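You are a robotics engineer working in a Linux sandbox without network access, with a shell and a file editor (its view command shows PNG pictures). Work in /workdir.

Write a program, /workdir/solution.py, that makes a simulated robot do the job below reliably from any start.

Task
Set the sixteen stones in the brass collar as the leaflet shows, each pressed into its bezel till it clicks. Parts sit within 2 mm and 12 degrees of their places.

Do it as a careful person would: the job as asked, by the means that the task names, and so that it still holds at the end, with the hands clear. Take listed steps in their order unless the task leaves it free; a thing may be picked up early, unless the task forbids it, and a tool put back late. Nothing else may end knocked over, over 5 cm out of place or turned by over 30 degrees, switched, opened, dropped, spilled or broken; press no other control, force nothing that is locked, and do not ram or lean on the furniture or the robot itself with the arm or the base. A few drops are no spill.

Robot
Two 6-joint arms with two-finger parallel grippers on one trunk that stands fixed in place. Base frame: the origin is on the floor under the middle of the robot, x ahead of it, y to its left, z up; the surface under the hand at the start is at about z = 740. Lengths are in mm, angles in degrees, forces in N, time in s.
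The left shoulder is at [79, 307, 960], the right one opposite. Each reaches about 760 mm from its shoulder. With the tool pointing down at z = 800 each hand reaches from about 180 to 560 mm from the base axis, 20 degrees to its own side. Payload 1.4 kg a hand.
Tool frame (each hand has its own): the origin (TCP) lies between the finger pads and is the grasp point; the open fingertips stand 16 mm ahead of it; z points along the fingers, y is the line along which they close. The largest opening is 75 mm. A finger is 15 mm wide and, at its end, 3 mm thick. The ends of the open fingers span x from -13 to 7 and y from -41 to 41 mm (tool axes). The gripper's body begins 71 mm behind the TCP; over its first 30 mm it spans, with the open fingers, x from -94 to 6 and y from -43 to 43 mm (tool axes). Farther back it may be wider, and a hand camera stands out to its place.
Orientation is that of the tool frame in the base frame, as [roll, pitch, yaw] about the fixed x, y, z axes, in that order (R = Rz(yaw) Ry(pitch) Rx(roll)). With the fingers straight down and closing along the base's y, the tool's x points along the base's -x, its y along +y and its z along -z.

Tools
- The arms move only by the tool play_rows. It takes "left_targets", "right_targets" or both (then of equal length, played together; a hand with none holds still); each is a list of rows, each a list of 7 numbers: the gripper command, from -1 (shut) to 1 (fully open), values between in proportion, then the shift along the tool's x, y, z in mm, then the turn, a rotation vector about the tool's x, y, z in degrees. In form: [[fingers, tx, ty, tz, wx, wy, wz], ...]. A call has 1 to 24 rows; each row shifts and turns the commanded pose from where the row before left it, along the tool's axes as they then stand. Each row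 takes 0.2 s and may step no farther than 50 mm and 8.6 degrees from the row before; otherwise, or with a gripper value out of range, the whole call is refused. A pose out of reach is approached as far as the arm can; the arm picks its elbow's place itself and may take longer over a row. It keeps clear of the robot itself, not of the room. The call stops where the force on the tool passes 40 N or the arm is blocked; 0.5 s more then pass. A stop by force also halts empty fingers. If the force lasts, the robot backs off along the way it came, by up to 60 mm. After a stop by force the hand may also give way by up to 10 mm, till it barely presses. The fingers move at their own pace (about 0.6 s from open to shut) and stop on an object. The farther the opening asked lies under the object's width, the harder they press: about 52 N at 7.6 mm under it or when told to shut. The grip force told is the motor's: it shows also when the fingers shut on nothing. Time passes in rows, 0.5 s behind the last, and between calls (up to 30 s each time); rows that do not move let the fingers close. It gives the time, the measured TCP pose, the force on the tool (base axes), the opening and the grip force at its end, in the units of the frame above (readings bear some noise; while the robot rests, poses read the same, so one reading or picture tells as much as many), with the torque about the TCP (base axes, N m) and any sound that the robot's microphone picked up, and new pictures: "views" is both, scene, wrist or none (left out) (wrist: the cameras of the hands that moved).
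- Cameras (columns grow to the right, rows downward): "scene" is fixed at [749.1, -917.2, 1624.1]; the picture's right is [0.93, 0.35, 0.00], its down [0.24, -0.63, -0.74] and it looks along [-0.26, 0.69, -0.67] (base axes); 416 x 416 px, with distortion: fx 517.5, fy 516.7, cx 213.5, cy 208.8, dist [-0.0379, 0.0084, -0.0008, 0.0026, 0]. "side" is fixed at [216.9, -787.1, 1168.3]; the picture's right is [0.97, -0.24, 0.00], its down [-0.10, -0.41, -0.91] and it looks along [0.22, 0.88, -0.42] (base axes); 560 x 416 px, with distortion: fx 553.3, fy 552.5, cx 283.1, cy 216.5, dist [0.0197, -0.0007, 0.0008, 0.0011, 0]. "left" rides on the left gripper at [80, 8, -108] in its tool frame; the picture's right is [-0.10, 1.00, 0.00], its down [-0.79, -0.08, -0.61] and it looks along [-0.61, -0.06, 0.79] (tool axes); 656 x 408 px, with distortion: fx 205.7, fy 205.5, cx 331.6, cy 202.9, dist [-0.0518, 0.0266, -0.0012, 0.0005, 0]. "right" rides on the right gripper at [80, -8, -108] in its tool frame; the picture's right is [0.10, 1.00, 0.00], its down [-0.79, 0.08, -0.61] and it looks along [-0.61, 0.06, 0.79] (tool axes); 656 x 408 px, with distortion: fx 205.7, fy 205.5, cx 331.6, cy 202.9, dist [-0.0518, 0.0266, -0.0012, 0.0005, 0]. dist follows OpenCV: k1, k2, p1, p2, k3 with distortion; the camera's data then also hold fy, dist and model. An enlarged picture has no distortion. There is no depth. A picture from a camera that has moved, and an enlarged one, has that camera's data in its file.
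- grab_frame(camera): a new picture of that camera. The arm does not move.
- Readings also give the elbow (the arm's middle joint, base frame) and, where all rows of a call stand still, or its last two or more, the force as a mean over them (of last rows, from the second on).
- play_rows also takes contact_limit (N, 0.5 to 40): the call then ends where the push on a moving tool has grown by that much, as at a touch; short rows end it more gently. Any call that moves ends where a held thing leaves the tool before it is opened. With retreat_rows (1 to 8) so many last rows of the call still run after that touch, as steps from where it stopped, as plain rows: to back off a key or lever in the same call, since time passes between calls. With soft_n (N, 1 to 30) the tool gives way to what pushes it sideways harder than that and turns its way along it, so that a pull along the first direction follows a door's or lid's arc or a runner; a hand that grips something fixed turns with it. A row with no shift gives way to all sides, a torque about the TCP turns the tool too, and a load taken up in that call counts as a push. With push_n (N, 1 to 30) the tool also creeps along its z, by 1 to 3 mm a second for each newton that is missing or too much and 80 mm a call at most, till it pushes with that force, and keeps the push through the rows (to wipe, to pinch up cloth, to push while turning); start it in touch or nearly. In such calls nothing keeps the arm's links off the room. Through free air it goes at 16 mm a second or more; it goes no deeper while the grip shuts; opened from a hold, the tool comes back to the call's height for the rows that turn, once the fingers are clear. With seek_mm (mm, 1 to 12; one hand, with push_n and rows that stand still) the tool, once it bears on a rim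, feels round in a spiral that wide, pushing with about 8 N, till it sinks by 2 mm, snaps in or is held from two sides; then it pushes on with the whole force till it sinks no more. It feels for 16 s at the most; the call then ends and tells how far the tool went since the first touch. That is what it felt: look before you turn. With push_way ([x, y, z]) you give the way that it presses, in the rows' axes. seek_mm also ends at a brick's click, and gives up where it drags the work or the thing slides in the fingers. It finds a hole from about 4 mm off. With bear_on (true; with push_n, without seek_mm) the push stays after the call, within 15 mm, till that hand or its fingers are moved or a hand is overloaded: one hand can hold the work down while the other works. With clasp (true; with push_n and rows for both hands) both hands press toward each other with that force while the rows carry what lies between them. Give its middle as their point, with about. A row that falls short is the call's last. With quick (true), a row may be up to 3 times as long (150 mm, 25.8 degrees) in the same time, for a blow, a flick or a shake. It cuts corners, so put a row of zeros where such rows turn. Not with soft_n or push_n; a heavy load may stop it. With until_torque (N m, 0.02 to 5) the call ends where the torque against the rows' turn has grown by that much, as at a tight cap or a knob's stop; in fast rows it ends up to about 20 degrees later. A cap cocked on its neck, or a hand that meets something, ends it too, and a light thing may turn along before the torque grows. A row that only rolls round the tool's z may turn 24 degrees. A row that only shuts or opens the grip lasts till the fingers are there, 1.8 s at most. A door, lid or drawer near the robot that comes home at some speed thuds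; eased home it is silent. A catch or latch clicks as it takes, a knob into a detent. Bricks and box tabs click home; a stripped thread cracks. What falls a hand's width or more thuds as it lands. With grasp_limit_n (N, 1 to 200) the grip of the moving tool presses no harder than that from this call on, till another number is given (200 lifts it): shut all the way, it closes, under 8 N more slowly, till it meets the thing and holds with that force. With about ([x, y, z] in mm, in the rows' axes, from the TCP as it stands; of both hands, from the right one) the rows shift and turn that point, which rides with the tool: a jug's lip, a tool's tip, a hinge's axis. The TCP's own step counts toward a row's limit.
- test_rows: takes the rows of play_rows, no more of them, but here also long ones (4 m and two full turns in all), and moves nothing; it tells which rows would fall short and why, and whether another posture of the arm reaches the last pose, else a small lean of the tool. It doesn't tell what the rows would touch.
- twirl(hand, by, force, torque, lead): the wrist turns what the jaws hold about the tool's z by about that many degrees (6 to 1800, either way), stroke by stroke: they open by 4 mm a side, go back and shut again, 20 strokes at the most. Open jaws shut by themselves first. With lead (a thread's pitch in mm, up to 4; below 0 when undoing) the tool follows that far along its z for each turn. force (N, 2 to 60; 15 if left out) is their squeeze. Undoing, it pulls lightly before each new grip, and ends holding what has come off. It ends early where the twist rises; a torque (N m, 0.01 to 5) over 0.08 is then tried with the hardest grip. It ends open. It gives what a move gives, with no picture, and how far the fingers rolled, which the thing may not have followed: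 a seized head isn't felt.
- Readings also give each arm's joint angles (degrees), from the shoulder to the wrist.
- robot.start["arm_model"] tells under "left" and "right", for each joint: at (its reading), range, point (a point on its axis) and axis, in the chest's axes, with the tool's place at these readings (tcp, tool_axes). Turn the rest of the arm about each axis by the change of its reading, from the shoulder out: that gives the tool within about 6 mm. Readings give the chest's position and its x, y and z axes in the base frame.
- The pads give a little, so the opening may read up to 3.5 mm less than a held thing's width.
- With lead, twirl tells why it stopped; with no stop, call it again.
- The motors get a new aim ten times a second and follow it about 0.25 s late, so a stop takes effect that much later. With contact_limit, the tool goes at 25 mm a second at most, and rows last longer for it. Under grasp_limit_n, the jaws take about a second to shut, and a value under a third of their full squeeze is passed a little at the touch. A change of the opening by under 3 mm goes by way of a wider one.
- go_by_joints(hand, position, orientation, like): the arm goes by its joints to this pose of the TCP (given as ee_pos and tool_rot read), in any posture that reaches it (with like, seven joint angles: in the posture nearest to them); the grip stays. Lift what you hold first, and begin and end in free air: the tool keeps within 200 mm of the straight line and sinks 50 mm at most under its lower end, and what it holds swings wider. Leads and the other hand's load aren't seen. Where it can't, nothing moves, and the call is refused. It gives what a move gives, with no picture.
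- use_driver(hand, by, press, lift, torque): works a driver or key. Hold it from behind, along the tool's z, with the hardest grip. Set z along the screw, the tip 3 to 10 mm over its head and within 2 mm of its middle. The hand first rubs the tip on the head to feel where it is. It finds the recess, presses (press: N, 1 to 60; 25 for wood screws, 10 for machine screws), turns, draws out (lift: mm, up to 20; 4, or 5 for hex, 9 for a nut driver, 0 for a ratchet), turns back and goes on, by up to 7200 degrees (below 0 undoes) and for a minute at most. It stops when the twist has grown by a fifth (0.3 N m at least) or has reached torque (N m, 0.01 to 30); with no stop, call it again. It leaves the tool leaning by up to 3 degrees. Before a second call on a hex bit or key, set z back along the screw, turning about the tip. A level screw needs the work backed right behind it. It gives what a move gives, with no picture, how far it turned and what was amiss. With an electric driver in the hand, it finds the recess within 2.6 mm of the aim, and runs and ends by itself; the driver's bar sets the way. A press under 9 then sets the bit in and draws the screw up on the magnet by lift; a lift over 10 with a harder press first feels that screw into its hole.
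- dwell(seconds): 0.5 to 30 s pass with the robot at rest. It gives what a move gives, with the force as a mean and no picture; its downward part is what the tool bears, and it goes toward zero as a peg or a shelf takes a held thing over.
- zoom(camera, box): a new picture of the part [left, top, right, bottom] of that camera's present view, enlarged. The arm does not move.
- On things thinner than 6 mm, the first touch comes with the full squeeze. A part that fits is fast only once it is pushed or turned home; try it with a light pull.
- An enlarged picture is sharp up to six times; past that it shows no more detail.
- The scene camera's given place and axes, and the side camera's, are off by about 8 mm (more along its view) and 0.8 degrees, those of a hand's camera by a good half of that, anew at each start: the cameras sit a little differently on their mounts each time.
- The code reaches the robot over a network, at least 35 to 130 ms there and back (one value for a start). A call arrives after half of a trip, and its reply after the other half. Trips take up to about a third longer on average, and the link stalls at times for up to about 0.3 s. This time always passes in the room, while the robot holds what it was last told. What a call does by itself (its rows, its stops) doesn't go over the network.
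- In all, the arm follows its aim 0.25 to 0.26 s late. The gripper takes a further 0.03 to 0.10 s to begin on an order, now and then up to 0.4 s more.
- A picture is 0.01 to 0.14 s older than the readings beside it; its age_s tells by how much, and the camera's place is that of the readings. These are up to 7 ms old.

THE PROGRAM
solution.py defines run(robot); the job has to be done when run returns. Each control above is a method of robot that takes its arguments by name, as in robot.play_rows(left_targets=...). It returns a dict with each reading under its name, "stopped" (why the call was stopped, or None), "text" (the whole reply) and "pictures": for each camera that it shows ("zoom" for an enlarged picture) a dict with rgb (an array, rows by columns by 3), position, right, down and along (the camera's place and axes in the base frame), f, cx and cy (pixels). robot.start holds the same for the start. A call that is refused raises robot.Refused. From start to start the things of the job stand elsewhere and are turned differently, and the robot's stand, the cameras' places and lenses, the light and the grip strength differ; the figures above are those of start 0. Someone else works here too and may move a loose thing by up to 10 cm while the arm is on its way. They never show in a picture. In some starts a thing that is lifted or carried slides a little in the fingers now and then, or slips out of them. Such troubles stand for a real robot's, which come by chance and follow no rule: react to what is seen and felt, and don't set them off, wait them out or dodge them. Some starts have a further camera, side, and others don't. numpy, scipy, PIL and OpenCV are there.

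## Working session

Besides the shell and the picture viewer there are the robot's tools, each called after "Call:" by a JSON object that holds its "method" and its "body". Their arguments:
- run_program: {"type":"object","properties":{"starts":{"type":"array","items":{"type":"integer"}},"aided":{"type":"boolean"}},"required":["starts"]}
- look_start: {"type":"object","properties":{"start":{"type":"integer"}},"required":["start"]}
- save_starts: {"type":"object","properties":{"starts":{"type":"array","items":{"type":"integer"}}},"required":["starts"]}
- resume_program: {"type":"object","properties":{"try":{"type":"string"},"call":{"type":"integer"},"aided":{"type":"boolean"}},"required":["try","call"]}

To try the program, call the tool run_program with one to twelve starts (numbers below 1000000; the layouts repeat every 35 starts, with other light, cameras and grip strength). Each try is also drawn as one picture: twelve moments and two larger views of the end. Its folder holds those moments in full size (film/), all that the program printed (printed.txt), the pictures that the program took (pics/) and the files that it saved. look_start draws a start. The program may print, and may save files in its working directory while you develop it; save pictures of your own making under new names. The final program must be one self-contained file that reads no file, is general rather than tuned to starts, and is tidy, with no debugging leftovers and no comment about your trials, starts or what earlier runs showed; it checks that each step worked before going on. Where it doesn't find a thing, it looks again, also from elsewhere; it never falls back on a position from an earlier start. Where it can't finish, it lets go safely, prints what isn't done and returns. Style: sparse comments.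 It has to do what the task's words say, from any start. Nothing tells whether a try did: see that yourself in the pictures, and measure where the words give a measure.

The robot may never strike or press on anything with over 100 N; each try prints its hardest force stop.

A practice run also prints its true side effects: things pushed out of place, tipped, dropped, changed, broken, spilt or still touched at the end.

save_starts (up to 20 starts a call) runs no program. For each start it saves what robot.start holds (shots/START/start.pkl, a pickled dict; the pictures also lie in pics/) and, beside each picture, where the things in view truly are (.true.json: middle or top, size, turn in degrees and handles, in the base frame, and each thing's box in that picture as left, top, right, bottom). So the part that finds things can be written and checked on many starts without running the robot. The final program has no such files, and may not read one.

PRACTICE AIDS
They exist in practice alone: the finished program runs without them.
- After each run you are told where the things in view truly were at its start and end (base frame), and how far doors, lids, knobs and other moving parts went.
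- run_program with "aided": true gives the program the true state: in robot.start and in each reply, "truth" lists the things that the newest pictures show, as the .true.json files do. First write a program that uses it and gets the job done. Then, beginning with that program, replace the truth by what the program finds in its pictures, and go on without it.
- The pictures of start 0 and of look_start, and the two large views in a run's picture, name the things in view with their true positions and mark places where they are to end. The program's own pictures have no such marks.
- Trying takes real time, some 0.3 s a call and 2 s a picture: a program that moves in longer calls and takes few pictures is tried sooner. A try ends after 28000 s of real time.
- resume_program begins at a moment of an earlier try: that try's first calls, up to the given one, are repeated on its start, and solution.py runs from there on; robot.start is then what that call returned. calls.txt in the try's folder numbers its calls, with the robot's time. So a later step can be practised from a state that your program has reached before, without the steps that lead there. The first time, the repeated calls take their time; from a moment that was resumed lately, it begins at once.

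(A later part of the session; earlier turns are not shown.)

Call:
{"method": "run_program", "body": {"starts": [126,161,214,219,200,201,202,203,204,205,206,207], "aided": false}}

```text
start 126: the program ran to its end; ended at 1621 s after 994 calls; force stops 0; side effects: none; picture: runs/047_start126/film.png
truly, at the start (base frame, mm): small round red stone middle [612.0, 256.0, 758.0], turned 131.0 degrees; square blue stone middle [452.0, -237.0, 746.0], turned 131.0 degrees; small round white stone middle [450.0, 77.0, 746.0], turned -175.0 degrees; large round red stone middle [640.0, -196.0, 758.0], turned -23.0 degrees; small round white stone middle [407.0, 345.0, 746.0], turned -81.0 degrees; square blue stone middle [653.0, -158.0, 758.0], turned -33.0 degrees; small round red stone middle [415.0, 133.0, 746.0], turned 65.0 degrees; small round teal stone middle [630.0, 366.0, 746.0], turned -117.0 degrees; oval orange stone middle [405.0, 259.0, 746.0], turned -97.0 degrees; large round teal stone middle [453.0, 7.0, 746.0], turned 163.0 degrees; oval blue stone middle [663.0, -234.0, 758.0], turned -42.0 degrees; teardrop teal stone middle [403.0, 182.0, 746.0], turned 104.0 degrees; oval blue stone middle [408.0, -46.0, 746.0], turned 20.0 degrees; large round teal stone middle [479.0, 276.0, 758.0], turned -116.0 degrees; oval orange stone middle [475.0, -305.0, 746.0], turned -170.0 degrees; small round teal stone middle [541.0, -384.0, 746.0], turned -129.0 degrees
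truly, at the end (base frame, mm): small round red stone middle [619.0, 81.0, 760.0], turned 102.0 degrees; square blue stone middle [588.0, 66.0, 760.0], turned 179.0 degrees; small round white stone middle [566.0, -28.0, 760.0], turned -171.0 degrees; large round red stone middle [558.0, 6.0, 760.0], turned -22.0 degrees; small round white stone middle [566.0, 39.0, 760.0], turned -114.0 degrees; square blue stone middle [588.0, -55.0, 760.0], turned 1.0 degrees; small round red stone middle [619.0, -70.0, 760.0], turned 164.0 degrees; small round teal stone middle [601.0, 111.0, 760.0], turned -174.0 degrees; oval orange stone middle [570.0, 95.0, 760.0], turned -91.0 degrees; large round teal stone middle [546.0, 71.0, 760.0], turned 135.0 degrees; oval blue stone middle [530.0, -29.0, 760.0], turned -90.0 degrees; teardrop teal stone middle [520.0, 6.0, 760.0], turned -91.0 degrees; oval blue stone middle [530.0, 40.0, 760.0], turned 87.0 degrees; large round teal stone middle [545.0, -60.0, 760.0], turned -161.0 degrees; oval orange stone middle [570.0, -84.0, 760.0], turned -92.0 degrees; small round teal stone middle [601.0, -100.0, 760.0], turned -69.0 degrees
All sixteen stones have clicked into their bezels.

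start 161: the program ran to its end; ended at 1880 s after 1149 calls; force stops 0; side effects: none; picture: runs/047_start161/film.png
truly, at the start (base frame, mm): small round red stone middle [612.0, 256.0, 758.0], turned 131.0 degrees; square blue stone middle [452.0, -237.0, 746.0], turned 131.0 degrees; small round white stone middle [450.0, 77.0, 746.0], turned -175.0 degrees; large round red stone middle [640.0, -196.0, 758.0], turned -23.0 degrees; small round white stone middle [407.0, 345.0, 746.0], turned -81.0 degrees; square blue stone middle [653.0, -158.0, 758.0], turned -33.0 degrees; small round red stone middle [415.0, 133.0, 746.0], turned 65.0 degrees; small round teal stone middle [630.0, 366.0, 746.0], turned -117.0 degrees; oval orange stone middle [405.0, 259.0, 746.0], turned -97.0 degrees; large round teal stone middle [453.0, 7.0, 746.0], turned 163.0 degrees; oval blue stone middle [663.0, -234.0, 758.0], turned -42.0 degrees; teardrop teal stone middle [403.0, 182.0, 746.0], turned 104.0 degrees; oval blue stone middle [408.0, -46.0, 746.0], turned 20.0 degrees; large round teal stone middle [479.0, 276.0, 758.0], turned -116.0 degrees; oval orange stone middle [475.0, -305.0, 746.0], turned -170.0 degrees; small round teal stone middle [541.0, -384.0, 746.0], turned -129.0 degrees
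truly, at the end (base frame, mm): small round red stone middle [619.0, 80.0, 760.0], turned 108.0 degrees; square blue stone middle [588.0, 66.0, 760.0], turned -180.0 degrees; small round white stone middle [566.0, -29.0, 760.0], turned 178.0 degrees; large round red stone middle [558.0, 5.0, 760.0], turned -21.0 degrees; small round white stone middle [566.0, 39.0, 760.0], turned -107.0 degrees; square blue stone middle [588.0, -56.0, 760.0], turned 1.0 degrees; small round red stone middle [619.0, -70.0, 760.0], turned 52.0 degrees; small round teal stone middle [601.0, 111.0, 760.0], turned -162.0 degrees; oval orange stone middle [570.0, 95.0, 760.0], turned -90.0 degrees; large round teal stone middle [545.0, 70.0, 760.0], turned 136.0 degrees; oval blue stone middle [530.0, -29.0, 760.0], turned -90.0 degrees; teardrop teal stone middle [520.0, 5.0, 760.0], turned -90.0 degrees; oval blue stone middle [530.0, 39.0, 760.0], turned 83.0 degrees; large round teal stone middle [545.0, -60.0, 760.0], turned -161.0 degrees; oval orange stone middle [570.0, -85.0, 760.0], turned -91.0 degrees; small round teal stone middle [601.0, -101.0, 760.0], turned -66.0 degrees
All sixteen stones have clicked into their bezels.

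start 214: the program ran to its end; ended at 2142 s after 1279 calls; force stops 0; side effects: none; picture: runs/047_start214/film.png
truly, at the start (base frame, mm): small round red stone middle [429.0, 55.0, 746.0], turned 104.0 degrees; square blue stone middle [508.0, -277.0, 746.0], turned -112.0 degrees; small round white stone middle [615.0, 343.0, 758.0], turned -72.0 degrees; large round red stone middle [431.0, -168.0, 746.0], turned 179.0 degrees; small round white stone middle [713.0, 365.0, 746.0], turned 90.0 degrees; square blue stone middle [505.0, -237.0, 747.0], turned 13.0 degrees; small round red stone middle [507.0, 92.0, 746.0], turned 137.0 degrees; small round teal stone middle [732.0, 220.0, 758.0], turned -143.0 degrees; oval orange stone middle [537.0, 196.0, 758.0], turned -177.0 degrees; large round teal stone middle [527.0, -136.0, 758.0], turned 55.0 degrees; oval blue stone middle [572.0, -213.0, 758.0], turned 178.0 degrees; teardrop teal stone middle [408.0, 122.0, 746.0], turned 95.0 degrees; oval blue stone middle [362.0, -36.0, 746.0], turned 16.0 degrees; large round teal stone middle [536.0, 364.0, 746.0], turned -152.0 degrees; oval orange stone middle [505.0, 142.0, 746.0], turned -172.0 degrees; small round teal stone middle [625.0, -315.0, 746.0], turned 20.0 degrees
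truly, at the end (base frame, mm): small round red stone middle [669.0, 129.0, 760.0], turned 87.0 degrees; square blue stone middle [638.0, 115.0, 760.0], turned -90.0 degrees; small round white stone middle [616.0, 87.0, 760.0], turned -93.0 degrees; large round red stone middle [609.0, 54.0, 760.0], turned -152.0 degrees; small round white stone middle [617.0, 20.0, 760.0], turned 11.0 degrees; square blue stone middle [639.0, -7.0, 760.0], turned -89.0 degrees; small round red stone middle [670.0, -21.0, 760.0], turned 150.0 degrees; small round teal stone middle [652.0, -52.0, 760.0], turned 177.0 degrees; oval orange stone middle [620.0, 144.0, 760.0], turned -91.0 degrees; large round teal stone middle [597.0, -12.0, 760.0], turned 10.0 degrees; oval blue stone middle [581.0, 19.0, 760.0], turned -90.0 degrees; teardrop teal stone middle [571.0, 53.0, 760.0], turned -90.0 degrees; oval blue stone middle [580.0, 88.0, 760.0], turned 90.0 degrees; large round teal stone middle [595.0, 119.0, 760.0], turned 113.0 degrees; oval orange stone middle [621.0, -36.0, 760.0], turned 84.0 degrees; small round teal stone middle [651.0, 160.0, 760.0], turned 78.0 degrees
Trying again with the oval blue stone: it lies otherwise.
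All sixteen stones have clicked into their bezels.

start 219: the program ran to its end; ended at 2257 s after 1489 calls; force stops 0; side effects: none; picture: runs/047_start219/film.png
truly, at the start (base frame, mm): small round red stone middle [455.0, -12.0, 746.0], turned 83.0 degrees; square blue stone middle [573.0, -209.0, 758.0], turned -117.0 degrees; small round white stone middle [589.0, 138.0, 758.0], turned -113.0 degrees; large round red stone middle [510.0, -371.0, 746.0], turned 123.0 degrees; small round white stone middle [423.0, -34.0, 746.0], turned -103.0 degrees; square blue stone middle [714.0, -229.0, 758.0], turned 107.0 degrees; small round red stone middle [545.0, 252.0, 747.0], turned -180.0 degrees; small round teal stone middle [462.0, -139.0, 746.0], turned 6.0 degrees; oval orange stone middle [512.0, -156.0, 747.0], turned 101.0 degrees; large round teal stone middle [432.0, -206.0, 746.0], turned -51.0 degrees; oval blue stone middle [629.0, -255.0, 758.0], turned 39.0 degrees; teardrop teal stone middle [700.0, 254.0, 749.0], turned 105.0 degrees; oval blue stone middle [755.0, -192.0, 758.0], turned -129.0 degrees; large round teal stone middle [761.0, 105.0, 758.0], turned -62.0 degrees; oval orange stone middle [558.0, -395.0, 746.0], turned 125.0 degrees; small round teal stone middle [563.0, -333.0, 758.0], turned 180.0 degrees
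truly, at the end (base frame, mm): small round red stone middle [669.0, 29.0, 760.0], turned 87.0 degrees; square blue stone middle [638.0, -107.0, 760.0], turned -90.0 degrees; small round white stone middle [616.0, -80.0, 760.0], turned -163.0 degrees; large round red stone middle [608.0, -46.0, 760.0], turned 149.0 degrees; small round white stone middle [616.0, -12.0, 760.0], turned -76.0 degrees; square blue stone middle [637.0, 15.0, 760.0], turned -177.0 degrees; small round red stone middle [669.0, -121.0, 760.0], turned 127.0 degrees; small round teal stone middle [650.0, 60.0, 760.0], turned 21.0 degrees; oval orange stone middle [620.0, -136.0, 760.0], turned 88.0 degrees; large round teal stone middle [595.0, 19.0, 760.0], turned -30.0 degrees; oval blue stone middle [579.0, -12.0, 760.0], turned 90.0 degrees; teardrop teal stone middle [570.0, -46.0, 760.0], turned -90.0 degrees; oval blue stone middle [580.0, -81.0, 760.0], turned -92.0 degrees; large round teal stone middle [596.0, -111.0, 760.0], turned -68.0 degrees; oval orange stone middle [619.0, 44.0, 760.0], turned 91.0 degrees; small round teal stone middle [651.0, -152.0, 760.0], turned -149.0 degrees
Trying again with the oval blue stone: it lies otherwise.
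All sixteen stones have clicked into their bezels.

start 200: the program ran to its end; ended at 1435 s after 898 calls; force stops 0; side effects: none; picture: runs/047_start200/film.png
truly, at the start (base frame, mm): small round red stone middle [410.0, 331.0, 746.0], turned 36.0 degrees; square blue stone middle [415.0, 39.0, 746.0], turned 158.0 degrees; small round white stone middle [357.0, 167.0, 746.0], turned 104.0 degrees; large round red stone middle [452.0, 129.0, 746.0], turned 90.0 degrees; small round white stone middle [659.0, 147.0, 758.0], turned -54.0 degrees; square blue stone middle [511.0, -203.0, 758.0], turned 170.0 degrees; small round red stone middle [414.0, 100.0, 746.0], turned -57.0 degrees; small round teal stone middle [491.0, 152.0, 758.0], turned -98.0 degrees; oval orange stone middle [448.0, -118.0, 746.0], turned 63.0 degrees; large round teal stone middle [407.0, -103.0, 746.0], turned 72.0 degrees; oval blue stone middle [657.0, -161.0, 758.0], turned -177.0 degrees; teardrop teal stone middle [349.0, 308.0, 746.0], turned -60.0 degrees; oval blue stone middle [595.0, -345.0, 746.0], turned 132.0 degrees; large round teal stone middle [681.0, 189.0, 758.0], turned 116.0 degrees; oval orange stone middle [466.0, -336.0, 746.0], turned 156.0 degrees; small round teal stone middle [452.0, 91.0, 746.0], turned 61.0 degrees
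truly, at the end (base frame, mm): small round red stone middle [620.0, -70.0, 760.0], turned -15.0 degrees; square blue stone middle [588.0, 66.0, 760.0], turned -179.0 degrees; small round white stone middle [566.0, 39.0, 760.0], turned 118.0 degrees; large round red stone middle [559.0, 5.0, 760.0], turned 102.0 degrees; small round white stone middle [567.0, -29.0, 760.0], turned -51.0 degrees; square blue stone middle [589.0, -55.0, 760.0], turned 178.0 degrees; small round red stone middle [619.0, 81.0, 760.0], turned -68.0 degrees; small round teal stone middle [601.0, 111.0, 760.0], turned -121.0 degrees; oval orange stone middle [570.0, 95.0, 760.0], turned 91.0 degrees; large round teal stone middle [545.0, 70.0, 760.0], turned 82.0 degrees; oval blue stone middle [530.0, -29.0, 760.0], turned -86.0 degrees; teardrop teal stone middle [521.0, 5.0, 760.0], turned -89.0 degrees; oval blue stone middle [530.0, 39.0, 760.0], turned 91.0 degrees; large round teal stone middle [546.0, -60.0, 760.0], turned 68.0 degrees; oval orange stone middle [571.0, -85.0, 760.0], turned 91.0 degrees; small round teal stone middle [602.0, -100.0, 760.0], turned 100.0 degrees
All sixteen stones have clicked into their bezels.

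start 201: the program ran to its end; ended at 1663 s after 1036 calls; force stops 0; side effects: none; picture: runs/047_start201/film.png
truly, at the start (base frame, mm): small round red stone middle [431.0, 244.0, 758.0], turned -47.0 degrees; square blue stone middle [596.0, -171.0, 758.0], turned -96.0 degrees; small round white stone middle [422.0, 7.0, 758.0], turned -45.0 degrees; large round red stone middle [404.0, -38.0, 746.0], turned -93.0 degrees; small round white stone middle [573.0, 323.0, 758.0], turned 93.0 degrees; square blue stone middle [536.0, -224.0, 758.0], turned -3.0 degrees; small round red stone middle [535.0, -120.0, 758.0], turned -2.0 degrees; small round teal stone middle [456.0, 390.0, 746.0], turned -171.0 degrees; oval orange stone middle [632.0, 363.0, 746.0], turned -124.0 degrees; large round teal stone middle [586.0, -214.0, 758.0], turned 159.0 degrees; oval blue stone middle [352.0, 4.0, 746.0], turned 140.0 degrees; teardrop teal stone middle [395.0, 103.0, 746.0], turned -9.0 degrees; oval blue stone middle [503.0, -181.0, 758.0], turned 28.0 degrees; large round teal stone middle [538.0, 365.0, 746.0], turned -67.0 degrees; oval orange stone middle [524.0, -295.0, 746.0], turned 36.0 degrees; small round teal stone middle [616.0, -124.0, 758.0], turned 22.0 degrees
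truly, at the end (base frame, mm): small round red stone middle [569.0, 130.0, 760.0], turned -93.0 degrees; square blue stone middle [538.0, -6.0, 760.0], turned -91.0 degrees; small round white stone middle [516.0, 21.0, 760.0], turned -79.0 degrees; large round red stone middle [508.0, 55.0, 760.0], turned -98.0 degrees; small round white stone middle [516.0, 89.0, 760.0], turned 71.0 degrees; square blue stone middle [538.0, 116.0, 760.0], turned 88.0 degrees; small round red stone middle [569.0, -20.0, 760.0], turned 28.0 degrees; small round teal stone middle [551.0, 161.0, 760.0], turned 116.0 degrees; oval orange stone middle [520.0, 145.0, 760.0], turned -90.0 degrees; large round teal stone middle [495.0, -10.0, 760.0], turned -174.0 degrees; oval blue stone middle [479.0, 89.0, 760.0], turned -84.0 degrees; teardrop teal stone middle [470.0, 55.0, 760.0], turned -90.0 degrees; oval blue stone middle [480.0, 21.0, 760.0], turned 91.0 degrees; large round teal stone middle [495.0, 120.0, 760.0], turned -8.0 degrees; oval orange stone middle [520.0, -35.0, 760.0], turned 91.0 degrees; small round teal stone middle [551.0, -50.0, 760.0], turned 56.0 degrees
Trying again with the small teal stone: it lies otherwise.
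All sixteen stones have clicked into their bezels.

start 202: the program ran to its end; ended at 1484 s after 904 calls; force stops 0; side effects: none; picture: runs/047_start202/film.png
truly, at the start (base frame, mm): small round red stone middle [590.0, 341.0, 758.0], turned 107.0 degrees; square blue stone middle [434.0, -253.0, 746.0], turned -139.0 degrees; small round white stone middle [541.0, 204.0, 758.0], turned 80.0 degrees; large round red stone middle [562.0, -301.0, 746.0], turned -161.0 degrees; small round white stone middle [406.0, 168.0, 746.0], turned -158.0 degrees; square blue stone middle [345.0, -121.0, 746.0], turned 152.0 degrees; small round red stone middle [587.0, 390.0, 746.0], turned 9.0 degrees; small round teal stone middle [348.0, 394.0, 746.0], turned 161.0 degrees; oval orange stone middle [468.0, 248.0, 758.0], turned -149.0 degrees; large round teal stone middle [335.0, -58.0, 746.0], turned 70.0 degrees; oval blue stone middle [469.0, -132.0, 758.0], turned 140.0 degrees; teardrop teal stone middle [594.0, 298.0, 758.0], turned 18.0 degrees; oval blue stone middle [404.0, -171.0, 746.0], turned 50.0 degrees; large round teal stone middle [412.0, 305.0, 751.0], turned -67.0 degrees; oval orange stone middle [401.0, 7.0, 746.0], turned 65.0 degrees; small round teal stone middle [653.0, -196.0, 758.0], turned 172.0 degrees
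truly, at the end (base frame, mm): small round red stone middle [569.0, -20.0, 760.0], turned -55.0 degrees; square blue stone middle [538.0, -6.0, 760.0], turned -179.0 degrees; small round white stone middle [516.0, 89.0, 760.0], turned 64.0 degrees; large round red stone middle [508.0, 55.0, 760.0], turned -157.0 degrees; small round white stone middle [516.0, 21.0, 760.0], turned -143.0 degrees; square blue stone middle [538.0, 116.0, 760.0], turned 178.0 degrees; small round red stone middle [569.0, 130.0, 760.0], turned -47.0 degrees; small round teal stone middle [551.0, 161.0, 760.0], turned 102.0 degrees; oval orange stone middle [520.0, 145.0, 760.0], turned -88.0 degrees; large round teal stone middle [495.0, 120.0, 760.0], turned 157.0 degrees; oval blue stone middle [480.0, 89.0, 760.0], turned 91.0 degrees; teardrop teal stone middle [470.0, 55.0, 760.0], turned -89.0 degrees; oval blue stone middle [480.0, 21.0, 760.0], turned 91.0 degrees; large round teal stone middle [495.0, -10.0, 760.0], turned -110.0 degrees; oval orange stone middle [520.0, -35.0, 760.0], turned 90.0 degrees; small round teal stone middle [551.0, -51.0, 760.0], turned -170.0 degrees
All sixteen stones have clicked into their bezels.

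start 203: the program ran to its end; ended at 1424 s after 859 calls; force stops 0; side effects: none; picture: runs/047_start203/film.png
truly, at the start (base frame, mm): small round red stone middle [400.0, 66.0, 746.0], turned -8.0 degrees; square blue stone middle [353.0, 169.0, 746.0], turned -102.0 degrees; small round white stone middle [381.0, 315.0, 746.0], turned -127.0 degrees; large round red stone middle [656.0, -138.0, 758.0], turned 58.0 degrees; small round white stone middle [315.0, 372.0, 746.0], turned -78.0 degrees; square blue stone middle [406.0, 22.0, 746.0], turned -5.0 degrees; small round red stone middle [422.0, 106.0, 758.0], turned 33.0 degrees; small round teal stone middle [605.0, 342.0, 758.0], turned 106.0 degrees; oval orange stone middle [340.0, 449.0, 746.0], turned 170.0 degrees; large round teal stone middle [324.0, 121.0, 746.0], turned 103.0 degrees; oval blue stone middle [406.0, -203.0, 746.0], turned 70.0 degrees; teardrop teal stone middle [617.0, 253.0, 758.0], turned 37.0 degrees; oval blue stone middle [485.0, -72.0, 758.0], turned -172.0 degrees; large round teal stone middle [490.0, 406.0, 746.0], turned -99.0 degrees; oval orange stone middle [472.0, 282.0, 758.0], turned 95.0 degrees; small round teal stone middle [331.0, -66.0, 746.0], turned -55.0 degrees
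truly, at the end (base frame, mm): small round red stone middle [568.0, 181.0, 760.0], turned -67.0 degrees; square blue stone middle [537.0, 165.0, 760.0], turned -180.0 degrees; small round white stone middle [516.0, 138.0, 760.0], turned -152.0 degrees; large round red stone middle [509.0, 104.0, 760.0], turned 118.0 degrees; small round white stone middle [517.0, 71.0, 760.0], turned -113.0 degrees; square blue stone middle [539.0, 44.0, 760.0], turned 3.0 degrees; small round red stone middle [571.0, 30.0, 760.0], turned 10.0 degrees; small round teal stone middle [553.0, -1.0, 760.0], turned 83.0 degrees; oval orange stone middle [522.0, 15.0, 760.0], turned 90.0 degrees; large round teal stone middle [495.0, 169.0, 760.0], turned 39.0 degrees; oval blue stone middle [481.0, 69.0, 760.0], turned 91.0 degrees; teardrop teal stone middle [471.0, 104.0, 760.0], turned -90.0 degrees; oval blue stone middle [479.0, 138.0, 760.0], turned -92.0 degrees; large round teal stone middle [497.0, 39.0, 760.0], turned -115.0 degrees; oval orange stone middle [519.0, 194.0, 760.0], turned 91.0 degrees; small round teal stone middle [549.0, 211.0, 760.0], turned -51.0 degrees
All sixteen stones have clicked into their bezels.

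start 204: the program ran to its end; ended at 1586 s after 1018 calls; force stops 0; side effects: none; picture: runs/047_start204/film.png
truly, at the start (base frame, mm): small round red stone middle [423.0, 294.0, 758.0], turned -72.0 degrees; square blue stone middle [617.0, -212.0, 758.0], turned -107.0 degrees; small round white stone middle [370.0, 332.0, 746.0], turned 31.0 degrees; large round red stone middle [299.0, -125.0, 746.0], turned -51.0 degrees; small round white stone middle [593.0, 274.0, 758.0], turned 168.0 degrees; square blue stone middle [658.0, -122.0, 758.0], turned 116.0 degrees; small round red stone middle [403.0, 187.0, 746.0], turned -163.0 degrees; small round teal stone middle [418.0, 401.0, 746.0], turned 88.0 degrees; oval orange stone middle [621.0, 226.0, 758.0], turned -64.0 degrees; large round teal stone middle [406.0, 5.0, 750.0], turned -88.0 degrees; oval blue stone middle [540.0, -292.0, 746.0], turned -162.0 degrees; teardrop teal stone middle [413.0, 80.0, 753.0], turned -114.0 degrees; oval blue stone middle [571.0, -192.0, 758.0], turned -22.0 degrees; large round teal stone middle [354.0, 173.0, 746.0], turned 135.0 degrees; oval orange stone middle [402.0, -139.0, 746.0], turned 77.0 degrees; small round teal stone middle [616.0, -137.0, 758.0], turned 166.0 degrees
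truly, at the end (base frame, mm): small round red stone middle [569.0, -20.0, 760.0], turned -94.0 degrees; square blue stone middle [538.0, 116.0, 760.0], turned -90.0 degrees; small round white stone middle [516.0, 21.0, 760.0], turned 32.0 degrees; large round red stone middle [508.0, 55.0, 760.0], turned 21.0 degrees; small round white stone middle [516.0, 89.0, 760.0], turned 151.0 degrees; square blue stone middle [538.0, -6.0, 760.0], turned -180.0 degrees; small round red stone middle [569.0, 130.0, 760.0], turned 122.0 degrees; small round teal stone middle [551.0, 161.0, 760.0], turned 15.0 degrees; oval orange stone middle [520.0, -35.0, 760.0], turned -90.0 degrees; large round teal stone middle [495.0, -10.0, 760.0], turned 61.0 degrees; oval blue stone middle [480.0, 21.0, 760.0], turned -91.0 degrees; teardrop teal stone middle [470.0, 55.0, 760.0], turned -89.0 degrees; oval blue stone middle [480.0, 89.0, 760.0], turned -90.0 degrees; large round teal stone middle [495.0, 120.0, 760.0], turned 109.0 degrees; oval orange stone middle [520.0, 145.0, 760.0], turned 90.0 degrees; small round teal stone middle [551.0, -51.0, 760.0], turned -166.0 degrees
All sixteen stones have clicked into their bezels.

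start 205: the program ran to its end; ended at 1660 s after 1039 calls; force stops 0; side effects: none; picture: runs/047_start205/film.png
truly, at the start (base frame, mm): small round red stone middle [668.0, 304.0, 758.0], turned 174.0 degrees; square blue stone middle [453.0, 219.0, 746.0], turned 3.0 degrees; small round white stone middle [481.0, 413.0, 758.0], turned -11.0 degrees; large round red stone middle [615.0, -106.0, 758.0], turned -163.0 degrees; small round white stone middle [324.0, 243.0, 746.0], turned -80.0 degrees; square blue stone middle [673.0, -157.0, 746.0], turned -118.0 degrees; small round red stone middle [382.0, 384.0, 746.0], turned 178.0 degrees; small round teal stone middle [454.0, 130.0, 746.0], turned -138.0 degrees; oval orange stone middle [455.0, 330.0, 746.0], turned -46.0 degrees; large round teal stone middle [458.0, 78.0, 750.0], turned 90.0 degrees; oval blue stone middle [496.0, -33.0, 758.0], turned -69.0 degrees; teardrop teal stone middle [650.0, 438.0, 758.0], turned -50.0 degrees; oval blue stone middle [425.0, 267.0, 746.0], turned 171.0 degrees; large round teal stone middle [473.0, 174.0, 758.0], turned -153.0 degrees; oval orange stone middle [663.0, -57.0, 758.0], turned 179.0 degrees; small round teal stone middle [464.0, -167.0, 746.0], turned -82.0 degrees
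truly, at the end (base frame, mm): small round red stone middle [619.0, 80.0, 760.0], turned 147.0 degrees; square blue stone middle [588.0, 216.0, 760.0], turned 2.0 degrees; small round white stone middle [566.0, 121.0, 760.0], turned 0.0 degrees; large round red stone middle [558.0, 155.0, 760.0], turned -109.0 degrees; small round white stone middle [566.0, 189.0, 760.0], turned -66.0 degrees; square blue stone middle [588.0, 94.0, 760.0], turned -87.0 degrees; small round red stone middle [619.0, 231.0, 760.0], turned 117.0 degrees; small round teal stone middle [601.0, 261.0, 760.0], turned 178.0 degrees; oval orange stone middle [570.0, 245.0, 760.0], turned -90.0 degrees; large round teal stone middle [545.0, 90.0, 760.0], turned 28.0 degrees; oval blue stone middle [530.0, 121.0, 760.0], turned -93.0 degrees; teardrop teal stone middle [520.0, 155.0, 760.0], turned -89.0 degrees; oval blue stone middle [529.0, 189.0, 760.0], turned -92.0 degrees; large round teal stone middle [545.0, 220.0, 760.0], turned -155.0 degrees; oval orange stone middle [570.0, 65.0, 760.0], turned -92.0 degrees; small round teal stone middle [601.0, 50.0, 760.0], turned -13.0 degrees
All sixteen stones have clicked into their bezels.

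start 206: the program ran to its end; ended at 1379 s after 888 calls; force stops 0; side effects: none; picture: runs/047_start206/film.png
truly, at the start (base frame, mm): small round red stone middle [351.0, -24.0, 746.0], turned 6.0 degrees; square blue stone middle [503.0, -273.0, 758.0], turned 55.0 degrees; small round white stone middle [628.0, 189.0, 758.0], turned -157.0 degrees; large round red stone middle [355.0, -247.0, 746.0], turned 38.0 degrees; small round white stone middle [338.0, 197.0, 746.0], turned -160.0 degrees; square blue stone middle [318.0, -134.0, 746.0], turned -141.0 degrees; small round red stone middle [326.0, 267.0, 746.0], turned -46.0 degrees; small round teal stone middle [428.0, 145.0, 758.0], turned 33.0 degrees; oval orange stone middle [503.0, 103.0, 758.0], turned -19.0 degrees; large round teal stone middle [401.0, -94.0, 746.0], turned 85.0 degrees; oval blue stone middle [443.0, -316.0, 758.0], turned 107.0 degrees; teardrop teal stone middle [516.0, 289.0, 746.0], turned 176.0 degrees; oval blue stone middle [597.0, -303.0, 758.0], turned -125.0 degrees; large round teal stone middle [456.0, 212.0, 758.0], turned 102.0 degrees; oval orange stone middle [400.0, -29.0, 746.0], turned 36.0 degrees; small round teal stone middle [642.0, -265.0, 758.0], turned -138.0 degrees
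truly, at the end (base frame, mm): small round red stone middle [569.0, 30.0, 760.0], turned 6.0 degrees; square blue stone middle [538.0, -106.0, 760.0], turned 90.0 degrees; small round white stone middle [516.0, -79.0, 760.0], turned -165.0 degrees; large round red stone middle [508.0, -45.0, 760.0], turned 25.0 degrees; small round white stone middle [516.0, -11.0, 760.0], turned -127.0 degrees; square blue stone middle [538.0, 16.0, 760.0], turned -90.0 degrees; small round red stone middle [569.0, -120.0, 760.0], turned -87.0 degrees; small round teal stone middle [551.0, 61.0, 760.0], turned 8.0 degrees; oval orange stone middle [520.0, -135.0, 760.0], turned -91.0 degrees; large round teal stone middle [495.0, -110.0, 760.0], turned 117.0 degrees; oval blue stone middle [480.0, -11.0, 760.0], turned 90.0 degrees; teardrop teal stone middle [470.0, -45.0, 760.0], turned -88.0 degrees; oval blue stone middle [480.0, -79.0, 760.0], turned -90.0 degrees; large round teal stone middle [495.0, 20.0, 760.0], turned 88.0 degrees; oval orange stone middle [520.0, 45.0, 760.0], turned 91.0 degrees; small round teal stone middle [551.0, -151.0, 760.0], turned -123.0 degrees
All sixteen stones have clicked into their bezels.

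start 207: the program ran to its end; ended at 1645 s after 967 calls; force stops 0; side effects: none; picture: runs/047_start207/film.png
truly, at the start (base frame, mm): small round red stone middle [425.0, 175.0, 758.0], turned -42.0 degrees; square blue stone middle [614.0, -106.0, 758.0], turned -5.0 degrees; small round white stone middle [384.0, 49.0, 747.0], turned -105.0 degrees; large round red stone middle [402.0, -57.0, 746.0], turned 120.0 degrees; small round white stone middle [649.0, 236.0, 758.0], turned 46.0 degrees; square blue stone middle [541.0, -105.0, 758.0], turned -171.0 degrees; small round red stone middle [429.0, 408.0, 746.0], turned 36.0 degrees; small round teal stone middle [497.0, 264.0, 758.0], turned 27.0 degrees; oval orange stone middle [401.0, 89.0, 746.0], turned -174.0 degrees; large round teal stone middle [401.0, -120.0, 746.0], turned -157.0 degrees; oval blue stone middle [411.0, -245.0, 746.0], turned 102.0 degrees; teardrop teal stone middle [409.0, 1.0, 746.0], turned 27.0 degrees; oval blue stone middle [461.0, -141.0, 758.0], turned 118.0 degrees; large round teal stone middle [576.0, 359.0, 750.0], turned 2.0 degrees; oval orange stone middle [580.0, -285.0, 746.0], turned 131.0 degrees; small round teal stone middle [563.0, -203.0, 758.0], turned -106.0 degrees
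truly, at the end (base frame, mm): small round red stone middle [569.0, -20.0, 760.0], turned -75.0 degrees; square blue stone middle [538.0, -5.0, 760.0], turned -1.0 degrees; small round white stone middle [516.0, 21.0, 760.0], turned -129.0 degrees; large round red stone middle [508.0, 55.0, 760.0], turned 117.0 degrees; small round white stone middle [516.0, 89.0, 760.0], turned 35.0 degrees; square blue stone middle [538.0, 116.0, 760.0], turned -179.0 degrees; small round red stone middle [569.0, 131.0, 760.0], turned -39.0 degrees; small round teal stone middle [551.0, 161.0, 760.0], turned -23.0 degrees; oval orange stone middle [520.0, 145.0, 760.0], turned -89.0 degrees; large round teal stone middle [495.0, 120.0, 760.0], turned 174.0 degrees; oval blue stone middle [479.0, 89.0, 760.0], turned 91.0 degrees; teardrop teal stone middle [470.0, 55.0, 760.0], turned -89.0 degrees; oval blue stone middle [480.0, 21.0, 760.0], turned 90.0 degrees; large round teal stone middle [495.0, -10.0, 760.0], turned 175.0 degrees; oval orange stone middle [520.0, -35.0, 760.0], turned 92.0 degrees; small round teal stone middle [551.0, -50.0, 760.0], turned -69.0 degrees
All sixteen stones have clicked into their bezels.
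```

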